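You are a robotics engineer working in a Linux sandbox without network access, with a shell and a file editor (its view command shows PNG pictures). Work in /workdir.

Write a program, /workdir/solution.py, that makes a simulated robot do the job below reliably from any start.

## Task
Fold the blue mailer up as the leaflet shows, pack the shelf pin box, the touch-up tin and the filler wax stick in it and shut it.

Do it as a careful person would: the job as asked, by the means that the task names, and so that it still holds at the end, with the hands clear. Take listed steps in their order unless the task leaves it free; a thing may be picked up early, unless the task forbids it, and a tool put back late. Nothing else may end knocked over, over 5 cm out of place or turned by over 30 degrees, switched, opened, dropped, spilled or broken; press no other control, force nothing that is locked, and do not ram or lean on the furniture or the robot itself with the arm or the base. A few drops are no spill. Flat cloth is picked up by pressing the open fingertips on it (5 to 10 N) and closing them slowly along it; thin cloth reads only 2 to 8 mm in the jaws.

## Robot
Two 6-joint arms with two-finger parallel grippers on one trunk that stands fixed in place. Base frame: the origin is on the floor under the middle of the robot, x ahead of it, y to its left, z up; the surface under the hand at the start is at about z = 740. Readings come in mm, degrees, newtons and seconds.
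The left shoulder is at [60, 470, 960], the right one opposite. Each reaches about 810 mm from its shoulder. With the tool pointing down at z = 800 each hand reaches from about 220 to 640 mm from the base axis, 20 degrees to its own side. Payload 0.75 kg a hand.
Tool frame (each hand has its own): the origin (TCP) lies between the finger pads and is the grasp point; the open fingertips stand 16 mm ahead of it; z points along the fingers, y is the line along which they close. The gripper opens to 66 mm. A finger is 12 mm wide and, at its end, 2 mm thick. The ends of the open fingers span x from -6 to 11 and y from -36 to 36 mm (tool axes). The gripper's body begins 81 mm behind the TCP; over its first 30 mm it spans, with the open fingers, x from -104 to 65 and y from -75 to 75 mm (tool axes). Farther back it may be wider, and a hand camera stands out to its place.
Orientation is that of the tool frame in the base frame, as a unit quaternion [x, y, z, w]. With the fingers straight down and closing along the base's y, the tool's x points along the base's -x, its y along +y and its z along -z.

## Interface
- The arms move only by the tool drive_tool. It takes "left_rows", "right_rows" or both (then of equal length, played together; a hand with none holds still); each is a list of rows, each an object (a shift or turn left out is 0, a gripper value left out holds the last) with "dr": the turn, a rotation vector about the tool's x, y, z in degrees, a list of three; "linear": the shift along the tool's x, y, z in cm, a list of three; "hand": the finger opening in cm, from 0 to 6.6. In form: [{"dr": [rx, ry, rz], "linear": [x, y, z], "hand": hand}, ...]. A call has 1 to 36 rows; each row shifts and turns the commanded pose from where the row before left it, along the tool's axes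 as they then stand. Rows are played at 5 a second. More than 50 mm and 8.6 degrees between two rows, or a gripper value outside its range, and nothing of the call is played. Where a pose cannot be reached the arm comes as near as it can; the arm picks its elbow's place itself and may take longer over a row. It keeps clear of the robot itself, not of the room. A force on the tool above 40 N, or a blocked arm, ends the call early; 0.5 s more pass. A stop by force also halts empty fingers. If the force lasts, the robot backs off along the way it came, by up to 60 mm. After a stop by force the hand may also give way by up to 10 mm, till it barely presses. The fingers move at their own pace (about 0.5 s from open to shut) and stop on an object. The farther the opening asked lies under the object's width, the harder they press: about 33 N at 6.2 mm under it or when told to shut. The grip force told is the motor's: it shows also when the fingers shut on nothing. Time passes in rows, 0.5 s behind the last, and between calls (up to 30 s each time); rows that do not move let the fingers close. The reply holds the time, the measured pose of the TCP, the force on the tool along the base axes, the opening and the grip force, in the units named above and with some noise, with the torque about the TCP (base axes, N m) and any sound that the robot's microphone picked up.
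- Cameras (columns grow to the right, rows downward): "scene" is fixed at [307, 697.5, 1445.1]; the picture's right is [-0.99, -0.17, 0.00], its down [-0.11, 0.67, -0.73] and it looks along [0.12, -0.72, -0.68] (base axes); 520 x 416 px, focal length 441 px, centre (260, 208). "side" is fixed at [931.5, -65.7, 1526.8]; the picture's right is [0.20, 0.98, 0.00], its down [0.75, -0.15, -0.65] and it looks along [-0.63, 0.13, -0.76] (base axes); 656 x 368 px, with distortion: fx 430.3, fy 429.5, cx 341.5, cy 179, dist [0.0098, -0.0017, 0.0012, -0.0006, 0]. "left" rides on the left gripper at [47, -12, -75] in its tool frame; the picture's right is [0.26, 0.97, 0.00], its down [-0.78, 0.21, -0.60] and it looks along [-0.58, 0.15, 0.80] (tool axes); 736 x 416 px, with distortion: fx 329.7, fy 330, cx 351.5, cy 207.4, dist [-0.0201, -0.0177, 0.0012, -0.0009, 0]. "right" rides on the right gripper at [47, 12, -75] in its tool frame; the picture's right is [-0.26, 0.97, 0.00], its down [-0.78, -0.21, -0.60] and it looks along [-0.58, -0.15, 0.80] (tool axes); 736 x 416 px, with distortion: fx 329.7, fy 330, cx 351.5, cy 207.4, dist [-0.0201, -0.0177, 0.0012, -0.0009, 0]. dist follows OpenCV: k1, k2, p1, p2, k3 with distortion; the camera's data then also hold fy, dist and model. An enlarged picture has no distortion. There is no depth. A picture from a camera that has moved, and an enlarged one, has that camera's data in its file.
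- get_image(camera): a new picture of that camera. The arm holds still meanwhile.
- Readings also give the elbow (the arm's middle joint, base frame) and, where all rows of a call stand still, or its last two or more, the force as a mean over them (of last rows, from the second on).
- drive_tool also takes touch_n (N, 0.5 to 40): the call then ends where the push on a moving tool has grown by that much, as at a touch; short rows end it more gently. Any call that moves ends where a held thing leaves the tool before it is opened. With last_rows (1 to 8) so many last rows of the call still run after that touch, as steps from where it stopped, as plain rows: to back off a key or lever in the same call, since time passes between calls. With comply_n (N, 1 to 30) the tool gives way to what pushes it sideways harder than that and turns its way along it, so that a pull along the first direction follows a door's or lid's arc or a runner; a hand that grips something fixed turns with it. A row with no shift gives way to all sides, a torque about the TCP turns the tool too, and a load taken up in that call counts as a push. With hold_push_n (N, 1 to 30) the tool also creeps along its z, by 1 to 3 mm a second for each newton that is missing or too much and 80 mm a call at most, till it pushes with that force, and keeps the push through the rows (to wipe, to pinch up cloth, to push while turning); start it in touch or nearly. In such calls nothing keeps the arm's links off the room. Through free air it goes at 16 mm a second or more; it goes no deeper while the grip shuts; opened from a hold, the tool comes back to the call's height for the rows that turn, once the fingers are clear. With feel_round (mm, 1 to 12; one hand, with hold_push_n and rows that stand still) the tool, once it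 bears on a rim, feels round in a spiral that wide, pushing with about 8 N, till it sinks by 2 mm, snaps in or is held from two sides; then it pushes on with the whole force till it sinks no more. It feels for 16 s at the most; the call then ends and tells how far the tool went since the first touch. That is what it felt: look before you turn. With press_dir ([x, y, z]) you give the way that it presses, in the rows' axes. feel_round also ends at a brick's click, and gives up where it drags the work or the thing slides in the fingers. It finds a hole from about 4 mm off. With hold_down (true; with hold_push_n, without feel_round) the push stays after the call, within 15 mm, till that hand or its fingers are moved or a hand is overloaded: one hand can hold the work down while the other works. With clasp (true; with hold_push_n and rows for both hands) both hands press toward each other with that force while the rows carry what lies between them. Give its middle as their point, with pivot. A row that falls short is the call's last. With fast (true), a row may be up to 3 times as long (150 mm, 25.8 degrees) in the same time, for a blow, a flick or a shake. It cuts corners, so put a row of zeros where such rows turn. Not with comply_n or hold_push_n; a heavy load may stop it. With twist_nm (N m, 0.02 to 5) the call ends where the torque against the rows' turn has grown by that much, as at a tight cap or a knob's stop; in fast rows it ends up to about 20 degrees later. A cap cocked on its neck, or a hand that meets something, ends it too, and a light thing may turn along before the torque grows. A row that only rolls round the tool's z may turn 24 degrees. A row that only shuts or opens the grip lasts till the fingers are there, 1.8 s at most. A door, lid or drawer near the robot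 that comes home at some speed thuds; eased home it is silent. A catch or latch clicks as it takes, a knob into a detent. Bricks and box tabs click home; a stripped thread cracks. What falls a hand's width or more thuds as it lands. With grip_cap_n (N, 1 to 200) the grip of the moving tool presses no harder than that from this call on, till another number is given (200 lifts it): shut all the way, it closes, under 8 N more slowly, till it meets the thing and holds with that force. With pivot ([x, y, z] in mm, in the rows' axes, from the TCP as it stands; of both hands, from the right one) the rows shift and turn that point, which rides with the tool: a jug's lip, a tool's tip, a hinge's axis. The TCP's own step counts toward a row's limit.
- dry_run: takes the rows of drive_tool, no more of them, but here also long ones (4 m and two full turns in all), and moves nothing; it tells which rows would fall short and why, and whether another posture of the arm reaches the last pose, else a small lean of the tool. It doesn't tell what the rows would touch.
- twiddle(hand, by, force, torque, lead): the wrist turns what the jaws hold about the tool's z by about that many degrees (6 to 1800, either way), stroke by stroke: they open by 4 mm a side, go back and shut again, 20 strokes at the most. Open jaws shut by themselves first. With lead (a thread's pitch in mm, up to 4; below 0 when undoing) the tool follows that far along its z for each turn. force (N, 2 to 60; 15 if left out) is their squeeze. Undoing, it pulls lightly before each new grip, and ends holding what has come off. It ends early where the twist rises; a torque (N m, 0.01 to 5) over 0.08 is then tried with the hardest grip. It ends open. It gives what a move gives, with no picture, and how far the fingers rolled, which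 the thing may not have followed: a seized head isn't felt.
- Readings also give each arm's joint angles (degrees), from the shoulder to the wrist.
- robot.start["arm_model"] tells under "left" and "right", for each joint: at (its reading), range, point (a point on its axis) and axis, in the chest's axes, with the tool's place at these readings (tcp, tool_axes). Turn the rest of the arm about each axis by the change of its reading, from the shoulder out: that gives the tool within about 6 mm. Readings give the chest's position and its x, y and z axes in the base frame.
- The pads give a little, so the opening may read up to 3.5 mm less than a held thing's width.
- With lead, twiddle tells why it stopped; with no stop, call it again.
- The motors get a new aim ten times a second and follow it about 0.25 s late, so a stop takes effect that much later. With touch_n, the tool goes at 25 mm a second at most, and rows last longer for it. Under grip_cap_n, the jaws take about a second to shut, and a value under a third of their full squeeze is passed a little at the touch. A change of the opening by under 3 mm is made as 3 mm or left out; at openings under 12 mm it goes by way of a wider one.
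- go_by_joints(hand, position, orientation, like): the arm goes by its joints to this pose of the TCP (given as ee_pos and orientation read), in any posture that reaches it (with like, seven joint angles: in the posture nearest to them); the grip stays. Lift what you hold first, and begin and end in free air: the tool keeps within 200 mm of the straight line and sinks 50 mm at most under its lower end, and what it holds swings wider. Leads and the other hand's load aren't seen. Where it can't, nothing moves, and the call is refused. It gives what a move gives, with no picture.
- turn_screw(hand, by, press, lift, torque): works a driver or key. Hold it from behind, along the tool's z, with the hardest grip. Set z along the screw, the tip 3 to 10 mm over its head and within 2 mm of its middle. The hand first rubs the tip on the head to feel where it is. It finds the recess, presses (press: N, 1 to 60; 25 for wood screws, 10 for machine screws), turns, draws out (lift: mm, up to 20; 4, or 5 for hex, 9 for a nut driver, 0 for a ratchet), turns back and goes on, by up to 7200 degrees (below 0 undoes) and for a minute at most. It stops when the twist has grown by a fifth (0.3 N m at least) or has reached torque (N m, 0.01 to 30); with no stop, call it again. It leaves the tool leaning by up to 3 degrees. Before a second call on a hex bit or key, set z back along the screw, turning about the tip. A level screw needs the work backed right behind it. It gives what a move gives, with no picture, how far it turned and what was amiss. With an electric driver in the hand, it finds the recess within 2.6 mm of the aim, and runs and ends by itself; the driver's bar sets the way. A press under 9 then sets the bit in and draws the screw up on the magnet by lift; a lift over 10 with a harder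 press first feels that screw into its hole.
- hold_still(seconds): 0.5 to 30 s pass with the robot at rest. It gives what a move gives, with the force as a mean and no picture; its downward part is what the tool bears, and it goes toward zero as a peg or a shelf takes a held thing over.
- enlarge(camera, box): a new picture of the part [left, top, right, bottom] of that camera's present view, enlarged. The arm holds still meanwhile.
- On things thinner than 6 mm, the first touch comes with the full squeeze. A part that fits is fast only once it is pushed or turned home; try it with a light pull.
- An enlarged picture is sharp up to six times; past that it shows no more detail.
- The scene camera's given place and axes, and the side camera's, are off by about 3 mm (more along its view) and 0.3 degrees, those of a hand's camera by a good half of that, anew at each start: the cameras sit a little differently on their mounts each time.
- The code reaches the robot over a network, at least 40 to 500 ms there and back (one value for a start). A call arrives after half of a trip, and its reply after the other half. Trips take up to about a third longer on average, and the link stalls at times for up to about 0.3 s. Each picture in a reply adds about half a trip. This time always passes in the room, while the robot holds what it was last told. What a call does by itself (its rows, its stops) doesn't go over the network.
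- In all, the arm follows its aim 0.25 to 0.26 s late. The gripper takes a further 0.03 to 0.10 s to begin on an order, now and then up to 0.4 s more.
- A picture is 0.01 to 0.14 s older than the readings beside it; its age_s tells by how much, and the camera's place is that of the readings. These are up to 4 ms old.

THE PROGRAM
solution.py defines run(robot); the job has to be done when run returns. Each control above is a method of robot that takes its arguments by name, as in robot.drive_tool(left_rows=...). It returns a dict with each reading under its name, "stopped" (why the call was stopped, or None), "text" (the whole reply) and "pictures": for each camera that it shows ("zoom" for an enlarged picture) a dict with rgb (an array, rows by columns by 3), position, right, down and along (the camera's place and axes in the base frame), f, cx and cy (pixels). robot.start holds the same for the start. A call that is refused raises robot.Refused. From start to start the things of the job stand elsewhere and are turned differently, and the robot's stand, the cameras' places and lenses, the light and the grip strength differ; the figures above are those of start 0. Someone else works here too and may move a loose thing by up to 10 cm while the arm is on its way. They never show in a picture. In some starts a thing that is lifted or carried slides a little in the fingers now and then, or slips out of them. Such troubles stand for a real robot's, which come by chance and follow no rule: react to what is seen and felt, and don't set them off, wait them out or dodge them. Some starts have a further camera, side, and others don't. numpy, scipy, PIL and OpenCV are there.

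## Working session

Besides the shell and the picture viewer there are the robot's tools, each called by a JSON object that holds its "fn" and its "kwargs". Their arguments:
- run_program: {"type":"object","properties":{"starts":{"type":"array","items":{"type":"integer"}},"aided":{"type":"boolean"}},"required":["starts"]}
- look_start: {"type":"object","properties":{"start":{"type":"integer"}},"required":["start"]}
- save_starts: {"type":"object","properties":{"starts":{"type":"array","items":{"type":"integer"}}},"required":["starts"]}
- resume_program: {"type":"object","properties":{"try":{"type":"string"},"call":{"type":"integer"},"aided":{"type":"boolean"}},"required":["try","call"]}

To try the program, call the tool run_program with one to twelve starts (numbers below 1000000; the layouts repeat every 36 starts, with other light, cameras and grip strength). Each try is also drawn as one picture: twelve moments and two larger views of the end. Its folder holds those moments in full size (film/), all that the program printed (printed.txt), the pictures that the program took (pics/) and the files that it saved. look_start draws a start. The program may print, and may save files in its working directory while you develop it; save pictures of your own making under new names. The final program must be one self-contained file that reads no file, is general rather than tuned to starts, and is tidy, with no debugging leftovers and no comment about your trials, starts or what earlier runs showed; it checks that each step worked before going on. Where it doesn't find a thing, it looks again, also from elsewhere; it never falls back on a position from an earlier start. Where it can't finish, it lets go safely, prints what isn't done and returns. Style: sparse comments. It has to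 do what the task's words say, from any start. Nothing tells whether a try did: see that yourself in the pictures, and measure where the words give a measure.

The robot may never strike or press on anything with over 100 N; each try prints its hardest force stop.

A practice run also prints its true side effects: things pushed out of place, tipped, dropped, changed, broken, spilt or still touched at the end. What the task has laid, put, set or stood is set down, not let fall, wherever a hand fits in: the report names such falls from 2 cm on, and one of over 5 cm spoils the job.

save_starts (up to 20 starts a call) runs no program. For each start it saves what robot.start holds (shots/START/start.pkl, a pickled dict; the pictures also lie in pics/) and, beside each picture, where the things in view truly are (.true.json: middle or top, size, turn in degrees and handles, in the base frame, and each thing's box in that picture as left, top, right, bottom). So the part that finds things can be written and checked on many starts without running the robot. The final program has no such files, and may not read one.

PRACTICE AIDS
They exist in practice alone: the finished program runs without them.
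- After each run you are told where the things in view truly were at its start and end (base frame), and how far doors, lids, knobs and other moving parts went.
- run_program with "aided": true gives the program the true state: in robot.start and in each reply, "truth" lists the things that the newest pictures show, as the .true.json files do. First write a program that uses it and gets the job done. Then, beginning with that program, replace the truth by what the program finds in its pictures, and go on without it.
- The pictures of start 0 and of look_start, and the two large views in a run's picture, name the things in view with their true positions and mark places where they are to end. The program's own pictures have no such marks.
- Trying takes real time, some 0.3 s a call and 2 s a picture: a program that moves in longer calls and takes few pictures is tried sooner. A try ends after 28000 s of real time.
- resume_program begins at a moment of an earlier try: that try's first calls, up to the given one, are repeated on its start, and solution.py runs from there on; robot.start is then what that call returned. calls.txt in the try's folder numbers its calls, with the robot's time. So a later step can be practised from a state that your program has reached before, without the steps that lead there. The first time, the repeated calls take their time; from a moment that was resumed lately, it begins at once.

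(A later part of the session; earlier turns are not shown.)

```bash
cd /workdir; cat dev/job.py | sed -n 1,420p
```

```text
from things import *
from collections import Counter
from contextlib import suppress
from functools import partial


UP = vec(0, 0, 1)
NONE = np.zeros(3)
HOME = vec(360, 0, TABLE, 0)
WALLS = {-1: 'front', 1: 'back'}
SIDE = (' outer', ' top', ' inner')
TRIES = 7
THINGS = [('shelf pin box', (70, 44, 18), 'left', (3, 36, 180), (0, 8)),
          ('touch-up tin', (48, 48, 18), 'left', (0, -45, -90), (15,)),
          ('filler wax stick', (80, 20, 17), 'right', (1, -3, 180), (0, 8))]


def cos(degrees):
    return np.cos(np.radians(degrees))


def sin(degrees):
    return np.sin(np.radians(degrees))


def lowest_tip(R, gap=OPEN):
    """The lowest point of the open fingers' inner edges, in tool axes."""
    return vec(2 - 6 * np.sign(np.round(R[2, 0], 1)), -gap / 2 * np.sign(R[2, 1]), 16)


def raised(P, height):
    return shifted(P, vec(0, 0, height, 0, 0, 0))


def rest_pose(hand):
    return tip_at(lean(-75 * hand.sign, -6), [285, 300 * hand.sign, 1125])


class Job(Rig):
    def __init__(self, robot):
        super().__init__(robot)
        self.things = [Thing(*row) for row in THINGS]
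        self.box, self.angles, self.expected = None, FLAT.copy(), {}
        self.surveyed = self.lid_home = False
        self.done, self.tried, self.locked, self.settled = 0, Counter(), [], []

    def locate(self):
        """Finds the flat blank and sets the cameras and the arms right by it."""
        middle = vec(400, 50, TABLE)
        views = [self.mask(self.cameras[name], name, middle) for name in self.fixed]
        for hand in self.hands.values():
            self.reset(hand)
        self.play({hand: self.track(hand, [rest_pose(hand)], speed=35) for hand in self.hands.values()})
        if self.again('locate'):
            for hand in self.hands.values():
                views.append(self.peer(hand, middle + (0, 120 * hand.sign, 0), 330))
                self.park(hand)
        wide = [self.view(name, middle) for name in self.cameras]
        self.box, score = search_blank([v for v in views if v] + [v for v in wide if v.name in self.fixed])
        self.robot.log('search', self.box, round(score, 2))
        self.white = {view.name: table_colour(view, self.box) for view in wide}
        views = [view for view in (self.view(name, self.extent(FLAT)) for name in self.fixed) if view]
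        fit = Fit(views, self.box, FLAT, 10, FLAT, (3, 0.005), (14, 10, 7, 5, 3, 2, 2))
        self.robot.log('fit', fit.pose, round(fit.share, 2), fit.matched.sum(), self.robot.state())
        if score < 0.5 or fit.share < 0.5:
            raise Stuck('the blank is not found')
        self.box = fit.pose
        for view in views:
            self.cameras[view.name].pose = view.pose
        for hand in self.hands.values():
            self.survey(hand)
        self.surveyed = True

    def at(self, u, v, w):
        return apply(self.origin(), [u, v, w])

    def origin(self):
        return placed(self.box)

    def put(self, R, point, tip=(2, 0, 16)):
        return self.origin() @ tip_at(R, point, tip)

    def extent(self, angles, margin=35):
        X = np.vstack([apply(M, corners) for M, corners in zip(BLANK.frames(self.box, angles), BLANK.corners)])
        return np.vstack([X + margin * way for way in np.vstack([np.eye(3), -np.eye(3)[:2]])])

    def expect(self, angles):
        self.expected.update({BLANK.index[name]: angle for name, angle in angles.items()})

    def look(self):
        """Measures the box's pose and folds, most widely those that have been worked on."""
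        expected, self.expected = self.expected, {}
        angles, sd = self.angles.copy(), np.full(len(FLAT), 1.)
        angles[list(expected)], sd[list(expected)], sd[self.settled] = list(expected.values()), 5, 0
        for _ in range(3):
            extent = np.vstack([self.extent(angles), self.extent(self.angles)])
            names = self.fixed + [hand.name for hand in self.hands.values() if self.parked(hand)]
            views = [view for view in (self.view(name, extent) for name in names) if view]
            match, before = Match(views, self.at(30, 0, 40)), self.box
            pose, angles = max(product((before, match.shift(before, angles)), (angles, self.angles)),
                               key=lambda guess: match.score(*guess))
            for reaches in ((10, 7, 5, 3), (5, 4, 3, 2, 2)):
                fit = Fit(views, pose, angles, 6, sd, (0.3, 0.0005), reaches)
                pose, angles = fit.pose, match.scan(fit.pose, fit.angles, expected, self.angles)
            fit = Fit(views, pose, angles, 3, sd, (0.3, 0.0005), (4, 3, 2, 2))
            self.box, self.angles, angles = fit.pose, fit.angles, fit.angles
            self.looked(views, fit, expected)
            if norm((self.box - before)[:2]) < 25:
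                break

    def angle(self, name):
        return self.angles[BLANK.index[name]]

    def press(self, hand, R, u, v, force=18, grip=OPEN):
        corner = (2 - 6 * np.sign(round(R[2, 0], 1)), 0, 16)
        self.move(hand, self.put(R, [u, v, 12], corner), speed=15, grip=grip)
        self.move(hand, self.put(R, [u, v, 3], corner), self.put(R, [u, v, 2.5], corner),
                  push=[NONE, -force * UP], speed=4)

    def ease(self, hand, rise=15):
        P = hand.pose(hand.aim)
        self.move(hand, P, *[shifted(P, vec(0, 0, h, 0, 0, 0)) for h in (4, 12, rise)], speed=20)

    def hold_box(self, hand, grip=8):
        """Holds the floor down on the hand's own side, leaving the other side free."""
        self.hold_floor(hand, 0, 49 * hand.sign, lean(90 * hand.sign, -8), grip=grip)

    def hold_middle(self, hand):
        """Holds the tray down by its floor, clear of the lid's flaps."""
        self.hold_floor(hand, -8, 24 * hand.sign, lean(-90 * hand.sign, 7, 90 * hand.sign), grip=36)

    def scoop(self, hand, R, hinge, out, radius, goal, force):
        """Lifts a flat flap by pressing a fingertip against its edge."""
        hinge, out, tip = vec(*hinge, 0), vec(*out, 0), lowest_tip(R)

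        def way(angle):
            return cos(angle) * out + sin(angle) * UP

        def at(angle, r, up=0):
            return self.put(R, hinge + r * way(angle) + up * UP, tip)

        def push(angle, up):
            return self.origin()[:3, :3] @ (up * UP - force * way(angle))

        self.swing(hand, at(0, radius + 10, 70), OPEN)
        for down in (4, 7, 10):
            self.move(hand, at(0, radius + 5, 12))
            self.move(hand, at(0, radius + 5), push=-(down + 1) * UP, speed=4)
            table = self.where(hand, tip)[2]
            self.move(hand, at(0, radius), push=push(0, -down), speed=2)
            point = self.where(hand, tip)
            miss = (point - hinge) @ out - radius
            self.robot.log('miss', round(miss, 1), round(table, 1), point, hand.force)
            if miss > -4 and point[2] < table + 1.2:
                break
            self.move(hand, at(0, radius + 5, 2))
        hinge += np.clip(miss, -3, 3) * out
        arc = goal * np.linspace(0.05, 1, 14)
        self.move(hand, *[at(angle, radius) for angle in arc], push=[push(angle / 2, 1) for angle in arc], speed=8)
        self.robot.log('scoop', self.where(hand, tip), hand.force, self.robot.state())
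        self.call('hold_still', seconds=3)
        self.move(hand, at(goal - 6, radius + 8), at(0.55 * goal, radius + 28))

    def crack_front(self, force):
        """One finger holds the floor down beside the crease while the other lifts the wall by its notch."""
        hand, press = self.left, -1.35 * force * UP

        def at(turn, gap, inside, w=3):
            return self.put(rot([0, 1, 0], turn) @ lean(-90, 27), [inside - 54, 2.5, w], (8, gap / 2, 16))

        self.swing(hand, at(-2.6, OPEN, 12, 90), OPEN)
        self.move(hand, at(-2.6, OPEN, 12, 12), speed=15)
        self.move(hand, *[at(-2.6, OPEN, 12)] * 2, push=[NONE, press], speed=4)
        self.move(hand, *[at(-2.6, 61, 12)] * 5, push=press, grip=42, grip_cap_n=force)
        hand.spot, span = vec(8, 28, 16), hand.gap - 3
        self.move(hand, at(40, span, 10), push=press, speed=21)
        hand.spot = Hand.spot
        self.move(hand, at(40, span, 10, 5), at(37, span + 4, 8, 12), at(20, OPEN, -1, 14), at(0, OPEN, 0, 30),
                  grip=[span + 3, span + 6, OPEN, OPEN], speed=15)

    def set_crease(self, hand, pose, push, goal, reached):
        """Leans on a fold till it has reached the goal, and holds it there so that the crease sets."""
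        aim, held = goal, 0
        for _ in range(12):
            self.call('hold_still', seconds=4)
            angle = reached()
            self.robot.log('crease', round(angle), aim, hand.force, self.robot.state())
            held += angle > goal - 4
            if held == 3:
                break
            if abs(angle - goal) > 2:
                aim += np.clip(goal - angle, -4, 2.5)
                self.move(hand, pose(aim), push=push, speed=5)

    def push_front(self, goal):
        hand, rest, R, axes = self.left, self.angle('front'), lean(-90, 30), self.origin()[:3, :3]

        def gap(angle):
            return np.interp(angle, [60, 120], [OPEN, 32])

        def at(angle, clear=0):
            r, drop = np.interp(angle, [80, 105], [61.3, 47]), np.interp(angle, [80, 105], [13, 0])
            u, w = -54 - r * cos(angle) - 1.5 * sin(angle) - clear, r * sin(angle) + 1.5 - 1.5 * cos(angle) - drop
            return self.put(R, [u, 30, max(2, w)], (8, -gap(angle) / 2, 16))

        def push(angle):
            forward, up = np.interp(angle, [30, 70, 150], [8, 4, 3]), np.interp(angle, [30, 90, 150], [2, 0, -5])
            return axes @ vec(forward, 0, up)

        def reached():
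            u, _, w = self.where(hand, (8, -hand.gap / 2, 16))
            return np.degrees(np.arctan2(w - 1.5, -54 - u)) + 2

        self.swing(hand, raised(at(rest, 7), 70), gap(rest))
        self.move(hand, raised(at(rest, 7), 25), at(rest, 7), speed=12)
        arc = np.r_[np.arange(rest, goal - 5, 10), goal]
        self.move(hand, *map(at, arc), push=[push(a) for a in arc], grip=gap(arc), speed=8, grip_cap_n=200)
        self.set_crease(hand, at, push(goal), goal, reached)
        arc = [130, 110, 90, 75]
        self.move(hand, *map(at, arc), shifted(at(75), vec(0, 0, 50, 0, 0, 0)), grip=gap(arc + [75]), speed=15)

    def crack_wing(self, force):
        holder, R = lean(80, 35), lean(-90, 25, -90)
        self.swing(self.right, self.put(holder, [172, -35, 90]), OPEN)
        self.press(self.right, holder, 172, -35, 22)
        self.scoop(self.left, R, (176, 82), (0, 1), 52.3, 46, force)

    def hold_floor(self, hand, u, v, R, force=20, grip=OPEN):
        self.swing(hand, self.put(R, [u, v, 100]), grip)
        self.press(hand, R, u, v, force, grip)

    def lift_lid(self):
        hand, tip, R = self.left, (2, 33, 16), lean(-90, 55, -90)

        def under(back):
            lid = back + min(0.5 * back, 12)
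            point = [54 + 61 * cos(back) + 60 * cos(lid), 80, 61 * sin(back) + 60 * sin(lid)]
            return self.put(lean(-90, 57, min(0, 1.1 * back - 90)), point, tip)

        self.swing(hand, self.put(R, [174, 160, 90], tip), OPEN)
        self.move(hand, self.put(R, [174, 146, 12], tip))
        self.move(hand, *[self.put(R, [174, v, w], tip) for v, w in ((140, 2), (120, 2), (96, 3))], speed=8)
        self.robot.log('under', self.where(hand, tip), self.robot.state())
        self.move(hand, *[under(back) for back in (10, 25, 40, 55, 70, 84)], speed=10)
        self.robot.log('lifted', self.where(hand, tip), self.robot.state())
        away = shifted(under(33), np.r_[self.origin()[:3, 1] * 75, 0, 0, 0])
        self.call('hold_still', seconds=6)
        self.move(hand, under(70), under(50), under(33), away)

    def lid_grip(self, back, lid, depth=0, off=0):
        """The left hand on the lid from the side; lid is its angle to the table."""
        along, face = vec(cos(lid), 0, sin(lid)), vec(-sin(lid), 0, cos(lid))
        z = vec(0, -cos(25), 0) - sin(25) * along
        point = vec(54 + 60.8 * cos(back), 62, 1.5 + 60.8 * sin(back)) + 42 * along + depth * z + off * face
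        return self.put(np.c_[np.cross(-face, z), -face, z], point)

    def fold_back(self, goal):
        """Holds the lid and drives the back wall over with it, leaving the lid bent back out of the way."""
        hand, rest, at, axes = self.left, self.angle('back'), self.lid_grip, self.origin()[:3, :3]
        lid = rest + self.angle('lid')

        def reached():
            w = self.where(hand, (2, 0, 16))[2] - 1.5 - 42 * sin(80)
            return 180 - np.degrees(np.arcsin(np.clip(w / 60.8, 0, 1)))

        off = min(26 * sin(self.angle('left wing')), 20)
        self.swing(hand, raised(at(rest, lid, -125, off), 50), OPEN)
        self.move(hand, at(rest, lid, -95, off))
        self.move(hand, at(rest, lid, 0, off), speed=12)
        self.move(hand, *[at(rest, lid)] * 5, grip=(40, 20, 0, 0, 0), grip_cap_n=200)
        self.robot.log('in', hand.gap, self.robot.state())
        stages = [(max(rest, back), lid) for back, lid in ((70, 40), (90, 30), (105, 22), (120, 20))]
        pushes = [axes @ vec(-sin(back), 0, cos(back)) * back / 25 for back, _ in stages]
        self.move(hand, *[at(*stage) for stage in stages], push=pushes, speed=8)
        self.call('hold_still', seconds=10)
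        self.robot.log('lid', hand.gap, hand.force, self.robot.state())
        self.move(hand, at(130, 50), push=axes @ vec(-2, 0, -6), speed=8)
        self.ease(self.right, 30)
        self.move(self.right, shifted(self.right.pose(self.right.aim), vec(-20, -90, 110, 0, 0, 0)))
        self.robot.log('free', hand.gap, hand.force, self.robot.state())
        self.move(hand, at(140, 70), at(goal, 80), push=-7 * UP, speed=6)
        self.set_crease(hand, lambda back: at(back, 80), -7 * UP, goal, reached)
        self.move(hand, at(135, 75), at(120, 65), at(105, 50), speed=10)
        self.move(hand, at(95, 40), at(95, 40, -95), grip=OPEN, speed=12)

    def ear_pose(self, hand, end, angle, clear=0):
        """The shut fingertips against an ear; end is -1 at the front wall and 1 at the back wall."""
        s, wall = hand.sign, self.angle('back' if end > 0 else 'front')
        r, off = np.interp(angle, [-30, 100], [38, 33]), 4 + clear
        out, side = 22 / np.tan(np.radians(wall)) - r * sin(angle) + off * cos(angle), r * cos(angle) + off * sin(angle)
        azimuth = np.interp(angle, [-30, 90, 160], [112, 85, 68] if end > 0 else [94, 96, 108])
        azimuth += max(s * self.box[3], 0) * (end < 0)
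        roll = np.interp(angle, [-30, 90], [-35, 0]) * (end < 0)
        return self.put(lean(-s * azimuth, 54, s * roll), [end * (54 + out), s * (90 + side), 22])

    def fold_ear(self, hand, end, goal):
        rest = self.angle('%s %s ear' % (hand.name, 'back' if end > 0 else 'front'))
        axes, s = self.origin()[:3, :3], hand.sign

        def at(angle, clear=0, aside=0, up=0):
            return shifted(self.ear_pose(hand, end, angle, clear), np.r_[axes @ vec(0, s * aside, up), NONE])

        def push(angle):
            return axes @ vec(-end * cos(angle), -s * sin(angle), 0) * np.interp(angle - rest, [0, 120], [0, 3])

        self.swing(hand, at(rest, 20, 50, 60), 0)
        self.move(hand, at(rest, 20, 40, 3), at(rest, 20), speed=12)
        arc = np.r_[np.arange(rest, goal - 7, 15), goal]
        self.move(hand, *map(at, arc), push=[push(a) for a in arc], speed=10)
        self.robot.log('ear', self.where(hand, (2, 0, 16)), hand.force, self.robot.state())
        self.call('hold_still', seconds=12)
        self.robot.log('held', self.where(hand, (2, 0, 16)), hand.force, self.robot.state())
        self.move(hand, at(130), at(100), at(75), at(75, 0, 45, 60), speed=15)

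    def right_wall(self, hand, end):
        """Draws a wall upright by its ear, which slips in the light grip once it stands on the floor."""
        s = hand.sign

        def at(u, w):
            return self.put(rot([0, 1, 0], -10) @ lean(-90 * s, 5, -90 * s), [end * u, 89 * s, w])

        self.swing(hand, at(31, 100), 32)
        self.move(hand, at(31, 45), speed=12)
        self.move(hand, *[at(31, 45)] * 5, grip=0, grip_cap_n=4)
        self.robot.log('on ear', self.where(hand, (2, 0, 16)), hand.gap, hand.force, self.robot.state())
        self.move(hand, at(23, 41), at(17, 34), push=self.origin()[:3, :3] @ vec(-2 * end, 0, -2), speed=4)
        self.robot.log('drawn', self.where(hand, (2, 0, 16)), hand.gap, hand.force, self.robot.state())
        self.move(hand, *[at(17, 34)] * 2, grip=26, grip_cap_n=200)
        self.move(hand, at(15, 100))

    def roll_pose(self, hand, outer, top, inner, along, tilt, outside=0):
        """One fingertip on a side's inner wall, the other at the given distance from the box's middle."""
        s, turn = hand.sign, outer + top + inner

        def way(angle):
            return vec(cos(angle), sin(angle))

        end = vec(93.3, 1.5) + 61 * way(outer) + 6.8 * way(outer + top) + 59.6 * way(turn) + 1.5 * way(turn - 90)
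        tip = end - (59.6 - along) * way(max(turn, 113 - tilt)) + 2 * way(-tilt) * np.interp(turn, [120, 180], [1, 0])
        gap = max(outside - tip[0], 0) / cos(tilt)
        R = rot([0, 1, 0], -10) @ lean(-90 * s, tilt, -90 * s)
        return self.put(R, [2, s * tip[0], max(tip[1], 4.5 + turn / 60)], (2, -s * gap / 2, 16)), gap

    def roll_side(self, hand):
        """Raises the outer wall, sets the crease at its top, and turns the inner wall down over the ears."""
        s, (outer, top, inner), axes = hand.sign, self.side(hand), self.origin()[:3, :3]
        rest = outer, (top + inner) / 2, (top + inner) / 2

        def follow(*stages, speed, force=0):
            angles = [np.maximum(stage[:3], rest) for stage in stages]
            poses, gaps = zip(*[self.roll_pose(hand, *a, *stage[3:]) for a, stage in zip(angles, stages)])
            pushes = [force * axes @ vec(0, -s * sin(sum(a)), cos(sum(a))) for a in angles]
            self.move(hand, *poses, grip=gaps, push=pushes, speed=speed)
            self.robot.log('roll', stages[-1], hand.gap, hand.force, self.robot.state())

        def under(angle, r):
            point = [2, s * (95.3 + r * cos(angle)), max(r * sin(angle), 3.5)]
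            return self.put(rot([0, 1, 0], -10) @ lean(-90 * s, 44, -90 * s), point, (2, s * OPEN / 2, 16))

        creased = outer > 6 and top + inner > 45
        entry = under(outer - 12, 48) if creased else self.roll_pose(hand, outer, max(top + inner, 10), 0, 42, 42)[0]
        aside = np.r_[axes[:, 1] * s, NONE]
        self.swing(hand, raised(shifted(entry, 40 * aside), 80), OPEN * creased)
        self.move(hand, raised(shifted(entry, 40 * aside), 30))
        self.move(hand, shifted(entry, 20 * aside), entry, speed=8)
        if creased:
            self.move(hand, *[under(angle, 48) for angle in np.linspace(outer, 90, 6)], speed=8)
        else:
            follow(*[(outer, 16, 4, 42, 44) for outer in (4, 16, 32, 48, 64, 80)], speed=10)
            follow((66, 16, 4, 30, 46), (64, 16, 4, 13, 46, 138), (78, 16, 4, 13, 44, 124), speed=8)
        follow((90, 16, 4, 13, 42, 108 - 10 * creased), speed=8)
        follow((91, 32, 8, 13, 40, 106), (91, 54, 8, 13, 38, 104), speed=4, force=4)
        follow((91, 74, 8, 13, 34, 103), (91, 92, 8, 13, 30, 102), speed=4, force=6)
        self.call('hold_still', seconds=6)
        self.robot.log('set', self.robot.state())
        follow((90, 70, 8, 15, 30, 103), (90, 66, 8, 28, 28, 103), (90, 66, 10, 42, 24, 102), speed=6)
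        follow((90, 81, 14, 42, 20, 100), (90, 90, 20, 42, 16, 98), speed=10)
        for stage in ((92, 28, 42, 12, 97), (92, 43, 45, 9, 97), (92, 58, 50, 6, 97), (90, 72, 54, 4, 96)):
            follow((90, *stage), speed=6)
            if hand.force[2] > 22:
                raise Stuck('the inner wall is blocked')

    def astride(self, hand, w, v=90, tilt=2):
        return self.put(rot([0, 1, 0], -8) @ lean(-90 * hand.sign, tilt, -90 * hand.sign), [0, v * hand.sign, w])

    def seat_tabs(self, hand):
        """Squeezes the inner wall home at its foot, then drags it down till its tabs click into their slots."""
        for w in (9, 6, 5, 5):
            self.move(hand, *[self.astride(hand, w, v) for v in (86, 89, 90, 90, 90)], grip=0)
            self.robot.log('squeeze', hand.gap, hand.force, self.clicks, self.robot.state())
            if hand.gap < 4:
                raise Stuck('the side wall is not in the fingers')
            if hand.gap < 10:
                break
            self.move(hand, *[self.astride(hand, w, 84)] * 2, grip=27)
        else:
            raise Stuck('not home')
        self.move(hand, *[self.astride(hand, w)] * 6, grip=0, grip_cap_n=4)
        self.robot.log('light', hand.gap, hand.force, self.clicks, self.robot.state())
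        for squeeze in (14, 17, 19, 20):
            if self.clicks >= 2:
                break
            self.move(hand, self.astride(hand, 30), speed=10)
            self.move(hand, *[self.astride(hand, 30)] * 4, grip=0, grip_cap_n=squeeze)
            self.move(hand, *[self.astride(hand, w) for w in (30, 22, 16, 16, 16)], push=-1.5 * squeeze * UP, speed=3)
            self.robot.log('drag', hand.gap, self.where(hand, (2, 0, 16)), hand.force, self.clicks, self.robot.state())
            self.move(hand, *[self.astride(hand, 14)] * 6, grip=0, grip_cap_n=4)
            self.robot.log('light', hand.gap, hand.force, self.clicks, self.robot.state())
        self.move(hand, *[self.astride(hand, w) for w in (14, 14, 100)], grip=26, grip_cap_n=200)

    def press_rim(self, hand):
        R = lean(-90 * hand.sign, 0)
        self.swing(hand, self.put(R, [0, 86 * hand.sign, 95]), 50)
        self.move(hand, *[self.put(R, [0, 86 * hand.sign, w]) for w in (72, 65, 64, 64, 64)],
                  push=[NONE, NONE] + [-22 * UP] * 3, speed=6)
        self.robot.log('rim', self.where(hand, (2, 0, 16)), hand.force, self.clicks, self.robot.state())
        self.ease(hand, 40)

    def crack_side(self, hand, force):
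        s = hand.sign
```

```bash
cd /workdir; cat dev/job.py | sed -n 420,780p
```

```text
        s = hand.sign
        self.scoop(hand, lean(-90 * s, 8, -90 * s), (0, 128 * s), (0, s), 92.7, 34, force)

    def lid_axes(self, slope):
        """Along the lid, to the left, and away from the lid's inner face."""
        return self.origin() @ frame(rot([0, 1, 0], -slope), [54, 0, 62.3])

    def lid_slope(self):
        return self.angle('back') + self.angle('lid')

    def from_side(self, hand, slant, point, tip=(2, 0, 16)):
        """A pose in the lid's axes with the jaws square to the lid."""
        y, z = -hand.sign * UP, vec(-sin(slant), -hand.sign * cos(slant), 0)
        return tip_at(np.c_[np.cross(y, z), y, z], point, tip)

    def bend_flap(self, hand, grasp, hinge, axis, rest, goal):
        """Takes one of the lid's flaps between the jaws and turns it about its hinge."""
        lid = self.lid_axes(self.lid_slope())

        def at(angle, back=0):
            return lid @ about(axis, vec(*hinge), angle) @ grasp @ frame(np.eye(3), [0, 0, -back])

        self.swing(hand, raised(at(rest, 85), 60), 40)
        self.move(hand, at(rest, 65), at(rest), speed=15)
        self.move(hand, *[at(rest)] * 4, grip=0, grip_cap_n=200)
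        self.robot.log('flap', hand.gap, hand.force, self.robot.state())
        self.move(hand, *[at(angle) for angle in np.linspace(rest, goal, 9)[1:]], speed=15)
        self.robot.log('bent', hand.gap, hand.force, self.robot.state())
        self.call('hold_still', seconds=3)
        self.move(hand, at(0.85 * goal), at(0.7 * goal), speed=15)
        self.move(hand, at(0.6 * goal), at(0.6 * goal), at(0.55 * goal, 70), grip=35, speed=15)

    def tuck_grasp(self, hand, slant=17):
        return self.from_side(hand, slant, [132, 42 * hand.sign, 0]) @ frame(rot([0, 0, 1], 180), [4, 0, 0])

    def bend_tuck(self, hand, goal):
        self.bend_flap(hand, self.tuck_grasp(hand), (104.3, 0, 0), (0, -1, 0), self.angle('tuck'), goal)

    def open_lid(self, hand):
        """Bends the lid back by its tuck, so that it springs against the finger that shuts it."""
        grasp = about((0, -1, 0), vec(104.3, 0, 0), self.angle('tuck')) @ self.tuck_grasp(hand, 6)
        far = hand.reaches(self.lid_axes(11) @ grasp)
        self.bend_flap(hand, grasp, (0, 0, 0), (0, 1, 0), 0, self.lid_slope() - (15 if far else 28))

    def bend_wing(self, hand, goal=102):
        s = hand.sign
        self.bend_flap(hand, self.from_side(hand, 22, [52, 95 * s, 0]), (0, 82 * s, 0), (s, 0, 0),
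                       self.angle(hand.name + ' wing'), goal)

    def wing_pose(self, hand, angle, clear=0):
        """One fingertip on the wing's back, the other behind the lid."""
        s, r = hand.sign, 38
        v, n = 82 + r * cos(angle) + 1.5 * sin(angle) + clear, r * sin(angle) - 1.5 * cos(angle)
        gap = n + np.interp(angle, [85, 115], [12, 1.5])
        return self.lid_axes(self.lid_slope()) @ self.from_side(hand, 22, [58, s * v, n], (2, -s * gap / 2, 16)), gap

    def squeeze_wing(self, hand, goal):
        rest = self.angle(hand.name + ' wing')
        start, gap = self.wing_pose(hand, rest, 30)
        self.swing(hand, shifted(start, vec(0, 25 * hand.sign, 50, 0, 0, 0)), gap)
        self.move(hand, start)
        poses, gaps = zip(*[self.wing_pose(hand, angle) for angle in np.linspace(rest, goal, 8)])
        self.move(hand, *poses, grip=gaps, speed=8)
        self.robot.log('wing', hand.gap, hand.force, self.robot.state())
        self.call('hold_still', seconds=12)
        self.robot.log('held', hand.gap, hand.force, self.robot.state())
        poses, gaps = zip(*[self.wing_pose(hand, *stage) for stage in ((130, 0), (110, 0), (85, 0), (85, 50))])
        self.move(hand, *poses, grip=gaps, speed=12)

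    def hold_rim(self, hand):
        """Holds the box down by a side wall's outer corner, clear of the lid."""
        s = hand.sign

        def at(v, w):
            return self.put(lean(-90 * s, 45, -90 * s), [-5, s * v, w], (2, -s * 4.5, 16))

        self.swing(hand, at(135, 120), 9)
        self.move(hand, at(105, 69), at(89, 67.5), speed=10)
        self.move(hand, at(89, 64), at(89, 63.5), push=[NONE, -20 * UP], speed=4)

    def lid_pose(self, hand, slope, along, pitch, gap, tuck=None):
        """One fingertip behind the lid; the other is beyond its end, or bends the tuck as far as given."""
        s, way, face = hand.sign, vec(cos(slope), 0, sin(slope)), vec(-sin(slope), 0, cos(slope))
        R = rot([0, 1, 0], -pitch) @ lean(-90 * s, 32)
        tip = along * way - np.interp(slope, [30, 95], [9.5, 1.5]) * face
        if tuck is not None:
            normal = vec(sin(slope + tuck), 0, -cos(slope + tuck))
            gap = ((104.3 * way - tip) @ normal + 2.5) / (-s * R[:, 1] @ normal)
        return self.put(R, tip + [54, 20 * s, 62.3], (8, s * gap / 2, 16)), gap

    def close_lid(self, hand):
        def follow(*stages, speed, sink=0):
            """Gives how far the finger on the lid has stayed above its aim."""
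            poses, gaps = zip(*[self.lid_pose(hand, *stage) for stage in stages])
            self.move(hand, *[raised(P, -sink) for P in poses], grip=gaps, speed=speed)
            self.robot.log('lid', stages[-1][0], round(sink, 1), hand.gap, hand.force, self.where(hand, (8, -hand.gap / 2, 16)), self.robot.state())
            if norm(hand.force) > 28:
                raise Stuck('the lid is blocked')
            return apply(hand.pose() - poses[-1], (8, hand.sign * gaps[-1] / 2, 16))[2]

        rest = self.lid_slope()
        start = shifted(self.lid_pose(hand, rest, 102, 0, 50)[0], np.r_[self.origin()[:3, :3] @ vec(20, 0, 0), NONE])
        self.swing(hand, start @ frame(np.eye(3), [0, 0, -90]), 50)
        self.move(hand, start, speed=12)
        follow(*[(slope, np.interp(slope, [30, 90], [102, 95]), 0, np.interp(slope, [45, 80], [40, OPEN]))
                 for slope in np.linspace(rest, 100, 7)], speed=10)
        follow((112, 95, -3, OPEN), (124, 95, -7, OPEN), (136, 93, -10, OPEN), speed=6)
        follow((136, 92, -10, 44), (137, 90, -8, 44), speed=2)
        sink, lag = 0, follow((138, 80, -2, 0, 68), (140, 70, 4, 0, 92), (143, 58, 12, 0, 126), speed=4)
        # The tuck stays bent till its end is well below the front wall's rim.
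        for stage in ((148, 53, 13, 0, 125), (153, 49, 13, 0, 121), (158, 48, 11, 0, 116), (163, 50, 8, 0, 108)):
            sink = np.clip(sink + 0.7 * lag, 0, 10)
            lag = follow(stage, speed=4, sink=sink)
        follow((164, 54, 7, OPEN), (166, 76, 3, OPEN), speed=4, sink=0.7 * sink)
        holder = self.other(hand)
        P, aside = holder.pose(holder.aim), np.r_[self.origin()[:3, 1] * holder.sign, NONE]
        self.move(holder, P, raised(P, 4), raised(shifted(P, 25 * aside), 20), raised(shifted(P, 80 * aside), 70))
        follow((173, 76, 0, OPEN), speed=4, sink=0.4 * sink)
        self.press_lid(hand)

    def press_lid(self, hand):
        poses = [self.lid_pose(hand, slope, 76, 0, OPEN)[0] for slope in (180, 182)]
        self.move(hand, *poses, speed=4, push=[NONE, -8 * UP])
        self.call('hold_still', seconds=15)
        self.lid_home = self.where(hand, (8, hand.sign * hand.gap / 2, 16))[2] < 67
        self.robot.log('shut', self.where(hand, (8, hand.sign * hand.gap / 2, 16)), hand.force, self.robot.state())

    def where(self, hand, tip):
        return apply(inv(self.origin()) @ hand.pose(), tip)

    def parked(self, hand):
        return strides(hand.pose(hand.aim), rest_pose(hand), 25, 8) == 1

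    def park(self, hand):
        if not self.parked(hand):
            self.swing(hand, rest_pose(hand), OPEN)
            if hand.unsure:
                self.reset(hand)

    def survey(self, hand):
        s, sightings = hand.sign, []
        for azimuth, tilt, roll, u, v, height in [(70, 5, 0, 40, 30, 210), (40, 25, 0, 70, 20, 130),
                                                  (90, 30, 80, 0, 80, 150), (50, 10, 130, 20, 90, 200),
                                                  (100, 40, -80, 90, 70, 130), (30, 35, -130, 50, 90, 170),
                                                  (80, 15, -60, 110, 40, 190), (60, 45, 60, 20, 60, 110)]:
            R = lean(-s * azimuth, tilt, s * roll)
            sight = R @ [-0.5, 0.15 * s, 0.85]
            eye = self.at(u, s * v, 0) + sight * (height + 70) / sight[2]
            P = tip_at(R, eye, (47, -12 * s, -75))
            P[0, 3] = np.clip(P[0, 3], 260, 520)
            for _ in range(6):
                if hand.reaches(P):
                    break
                P[1, 3] += 25 * s
            else:
                continue
            self.swing(hand, P)
            hand.learn_play()
            view = self.view(hand.name, self.at(0, 0, 0))
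            information = locate_camera(view, self.box, (8, 0.05))
            if information is not None:
                sightings.append((view, information))
                calibrate(hand, sightings)
        self.park(hand)
        if len(sightings) < 3:
            raise Stuck('the %s camera does not see the blank' % hand.name)

    # ------------------------------------------------------------ finding and moving the things

    def peer(self, hand, target, height=270):
        """A view of a point from the hand's camera."""
        for beyond, tilt in product((0, 45, 90), (-22, -8, 8, 24, 40)):
            R = lean(hand.bearing(target), tilt)
            sight = R @ [-0.55, 0.14 * hand.sign, 0.82]
            P = tip_at(R, target + (beyond, 0, 0) + sight * height / sight[2], (47, -12 * hand.sign, -75))
            if P[0, 3] > 230 and hand.reaches(P):
                self.swing(hand, P, OPEN)
                return self.view(hand.name, target)

    def sight(self, thing, view, place, half, least=0.5):
        """Where the view shows the thing, if it does."""
        if view is None:
            return None
        score, found = spot(view, thing, place, half)
        if score > 0.35 and half >= 100:
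            score, found = spot(view, thing, found, 50)
        self.seen(view, thing, score, found)
        return found if score > least else None

    def guesses(self, thing):
        yield thing.place
        s, hand = SIGN[thing.side], self.hands[thing.side]
        for x, y in ((480, 310), (330, 380), (500, 130), (330, 130), (450, -150), (400, -380)):
            eyes, target = hand if y > 0 else self.other(hand), vec(x, s * y, TABLE)
            self.park(self.other(eyes))
            yield self.sight(thing, self.peer(eyes, target, 330), target, 210, 0.45)
            for name in self.fixed:
                view = self.view(name, target + cuboid(-210, 210, -210, 210, 0, 20))
                yield self.sight(thing, view, target, 210, 0.45)

    def find(self, thing):
        """Finds a thing on the table, and gives the hand that can take it."""
        for guess in self.guesses(thing):
            if guess is not None:
                hand = self.left if guess[1] > -60 * SIGN[thing.side] else self.right
                self.park(self.other(hand))
                thing.place = self.sight(thing, self.peer(hand, guess[:3]), guess, 120)
                if thing.place is not None:
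                    return hand
        raise Stuck('the %s is not found' % thing.name)

    def clear(self, P, gap, thing=None, margin=3):
        """Whether the gripper keeps off the table, the bench, the box and the other things."""
        F = BLANK.frames(self.box, self.angles)
        points = [apply(M, X) for M, X in zip(F, BLANK.grid)]
        points += [t.corners() for t in self.things if t is not thing and t.place is not None]
        points = apply(inv(P), np.vstack(points))
        for k, X in enumerate(gripper_parts(gap)):
            sides, Y = ConvexHull(X).equations, apply(P, X)
            if (points @ sides[:, :3].T + sides[:, 3]).max(1).min() < margin:
                return False
            if Y[:, 2].min() < TABLE + (0 if k < 2 else 12) or Y[:, 0].min() < 182 and Y[:, 2].min() < 843:
                return False
        return True

    def grasps(self, hand, thing, pitches, rolls=(0,)):
        """Ways to take a thing: its frame, and the tool's pose in that frame."""
        gap = min(OPEN, thing.width + 24)
        yaws = thing.place[3] + vec(0, 180)
        if thing.round:
            yaws = hand.bearing(thing.place) + vec(0, 30, -30, 60, -60, 90, -90)
        for pitch, roll in sorted(product(pitches, rolls), key=lambda p: abs(p[0]) + 3 * abs(p[1])):
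            grasp = tip_at(rot([1, 0, 0], roll) @ lean(0, pitch), [0.1 * pitch, 0, 7 + 0.03 * pitch])
            for yaw in yaws:
                M = placed([*thing.place[:3], yaw])
                if hand.reaches(raised(M @ grasp, 90), M @ grasp) and self.clear(M @ grasp, gap, thing):
                    yield M, grasp

    def passable(self, hand, poses):
        return hand.reaches(*[blend(A, B, t) for A, B in zip(poses, poses[1:]) for t in (0, 0.25, 0.5, 0.75, 1)])

    def way_in(self, hand, thing):
        """The tool's way from the thing to its place in the box."""
        u, v, yaw = thing.berth
        for turn in (0,) if thing.round else (0, 180):
            for M, grasp in self.grasps(hand, thing, thing.pitches):
                end, side = [self.origin() @ placed([u, v, 3, yaw + turn]) @ grasp for v in (v, 200 * hand.sign)]
                start = M @ grasp
                low = [raised(start, 30), raised(side, 27), raised(side, 78)]
                near = hand.sign * apply(inv(self.origin()), M[:3, 3])[1] < 200
                way = [start, *([raised(start, 180), raised(end, 180)] if near else low), raised(end, 78), end]
                if self.passable(hand, way):
                    return way

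    def way_aside(self, hand, thing):
        """The tool's way from the thing to a free place on the hand's side."""
        others = [t.place for t in self.things if t is not thing and t.place is not None]
        spots = [vec(x, y * hand.sign, TABLE) for x, y in ((430, 420), (340, 420), (430, 490), (340, 490), (510, 420))]
        spots = [p for p in spots if all(norm(p - other[:3]) > 100 for other in others)]
        for M, grasp in self.grasps(hand, thing, (0, 8, 16, 24, 32, 40, 48), (0, 7, -7, 14, -14)):
            for p, turn in product(spots, (0, 30, -30, 60, -60, 90, -90)):
                start, end = M @ grasp, placed([*p, place_of(M)[3] + turn]) @ grasp
                height = 30 if self.angle('front') < 10 or hand.sign * M[1, 3] > 200 else 180
                way = [start, raised(start, height), raised(end, height), end]
                if self.passable(hand, way) and self.clear(end, OPEN, thing):
                    return way

    def hover(self, hand, thing, P):
        """A pose short of the grasp P from which the hand's camera sees the thing."""
        poses = P @ frame(np.eye(3), [15, 0, -75]), raised(P, 75) @ frame(np.eye(3), [15, 0, 0])
        return next((H for H in poses if hand.reaches(H) and self.clear(H, OPEN, thing)), raised(P, 75))

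    def take(self, hand, thing, plan):
        """Grips the thing where a last look shows it, and gives the planned way."""
        gap = min(OPEN, thing.width + 24)
        for _ in range(3):
            way, before = plan(hand, thing), thing.place
            if way is None:
                raise Stuck('the %s is out of reach' % thing.name)
            hover = self.hover(hand, thing, way[0])
            self.swing(hand, raised(hover, 70) if hand.reaches(raised(hover, 70)) else hover, OPEN)
            self.move(hand, hover)
            seen = self.sight(thing, self.view(hand.name, before[:3]), before, 50)
            if seen is not None:
                thing.place = seen
            elif norm(before[:2] - thing.missed) > 8:
                thing.missed = before[:2]
                raise Stuck('the %s is no longer seen' % thing.name)
            way = plan(hand, thing)
            if way and strides(hand.pose(), self.hover(hand, thing, way[0]), 40, 25) == 1:
                break
        else:
            raise Stuck('the %s does not lie still' % thing.name)
        self.move(hand, raised(way[0], 28), raised(way[0], 12), grip=gap, speed=16)
        self.move(hand, raised(way[0], 5), way[0], speed=5)
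        self.robot.log('down', hand.pose()[:3, 3] - way[0][:3, 3], hand.force)
        if hand.pose()[2, 3] > way[0][2, 3] + 5:
            raise Stuck('the fingers have landed on something')
        self.move(hand, *[way[0]] * 7, grip=0, grip_cap_n=9)
        self.robot.log('grip', hand.gap)
        if not self.holds(hand, thing):
            raise Stuck('the %s is not in the fingers' % thing.name)
        return way

    def drag(self, hand, thing, goal):
        """Draws a thing along under the shut fingertips."""
        for tilt, turn in product((0, 15, 35, 50), (0, 35, 70)):
            R = lean(hand.bearing(thing.place) + turn * hand.sign, tilt)
            A, B = [tip_at(R, p[:3] + thing.height * UP, lowest_tip(R, 0)) for p in (thing.place, goal)]
            if hand.reaches(raised(A, 90), A, B, raised(B, 90)) and self.clear(raised(A, 4), 0, thing):
                break
        else:
            raise Stuck('the %s is out of reach' % thing.name)
        down, along = -5 * UP, 3 * unit((B - A)[:3, 3])
        self.swing(hand, raised(A, 90), 0)
        self.move(hand, raised(A, 10), speed=15)
        self.move(hand, A, A, B, B, push=[NONE, down, down + along, down + along], speed=5)
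        self.robot.log('dragged', hand.pose()[:3, 3] - B[:3, 3], hand.force)
        self.ease(hand, 90)
        thing.place = vec(*goal[:3], thing.place[3])

    def holds(self, hand, thing):
        return -4.5 < hand.gap - thing.width < 3

    def move_aside(self, hand, thing):
        if self.way_aside(hand, thing):
            self.carry(hand, thing, self.way_aside)
        else:
            self.drag(hand, thing, thing.place[:3] + 80 * unit(vec(430, 400 * hand.sign, TABLE) - thing.place[:3]))

    def carry(self, hand, thing, plan):
        way = self.take(hand, thing, plan)
        held, end = inv(way[0]) @ placed(thing.place), way[-1]
        try:
            self.move(hand, raised(way[0], 8), *way[1:-1], speed=25, carrying=True)
            if not self.holds(hand, thing):
                raise Stuck('the %s has slipped out' % thing.name)
            view, expected = self.view(hand.name, end[:3, 3]), place_of(hand.pose() @ held)
            view.hidden[:] = 0
            seen = self.sight(thing, view, expected, 50, 0.45)
            if seen is not None:
                along = unit(end[:3, 1] * [1, 1, 0]) @ rot(UP, 90)
                slide = np.clip((seen - expected)[:3] @ along, -20, 20) * along
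                self.robot.log('slide', slide)
                end = shifted(end, np.r_[-slide, NONE])
            self.move(hand, raised(end, (way[-2] - end)[2, 3]), raised(end, 20), speed=10, carrying=True)
            self.move(hand, raised(end, -1), speed=4, carrying=True)
        except Stuck:
            self.put_back(hand, thing, way)
            raise
        self.robot.log('set', hand.pose()[:3, 3] - end[:3, 3], hand.force, hand.gap)
        thing.place = place_of(way[-1] @ held)
        self.open_over(hand, thing, end)

    def open_over(self, hand, thing, P):
        self.move(hand, *[P] * 3, grip=thing.width + 5, grip_cap_n=200)
        self.move(hand, raised(P, 25), raised(P, 100), speed=15)

    def put_back(self, hand, thing, way):
        self.call('hold_still', seconds=1)
        if self.holds(hand, thing):
```

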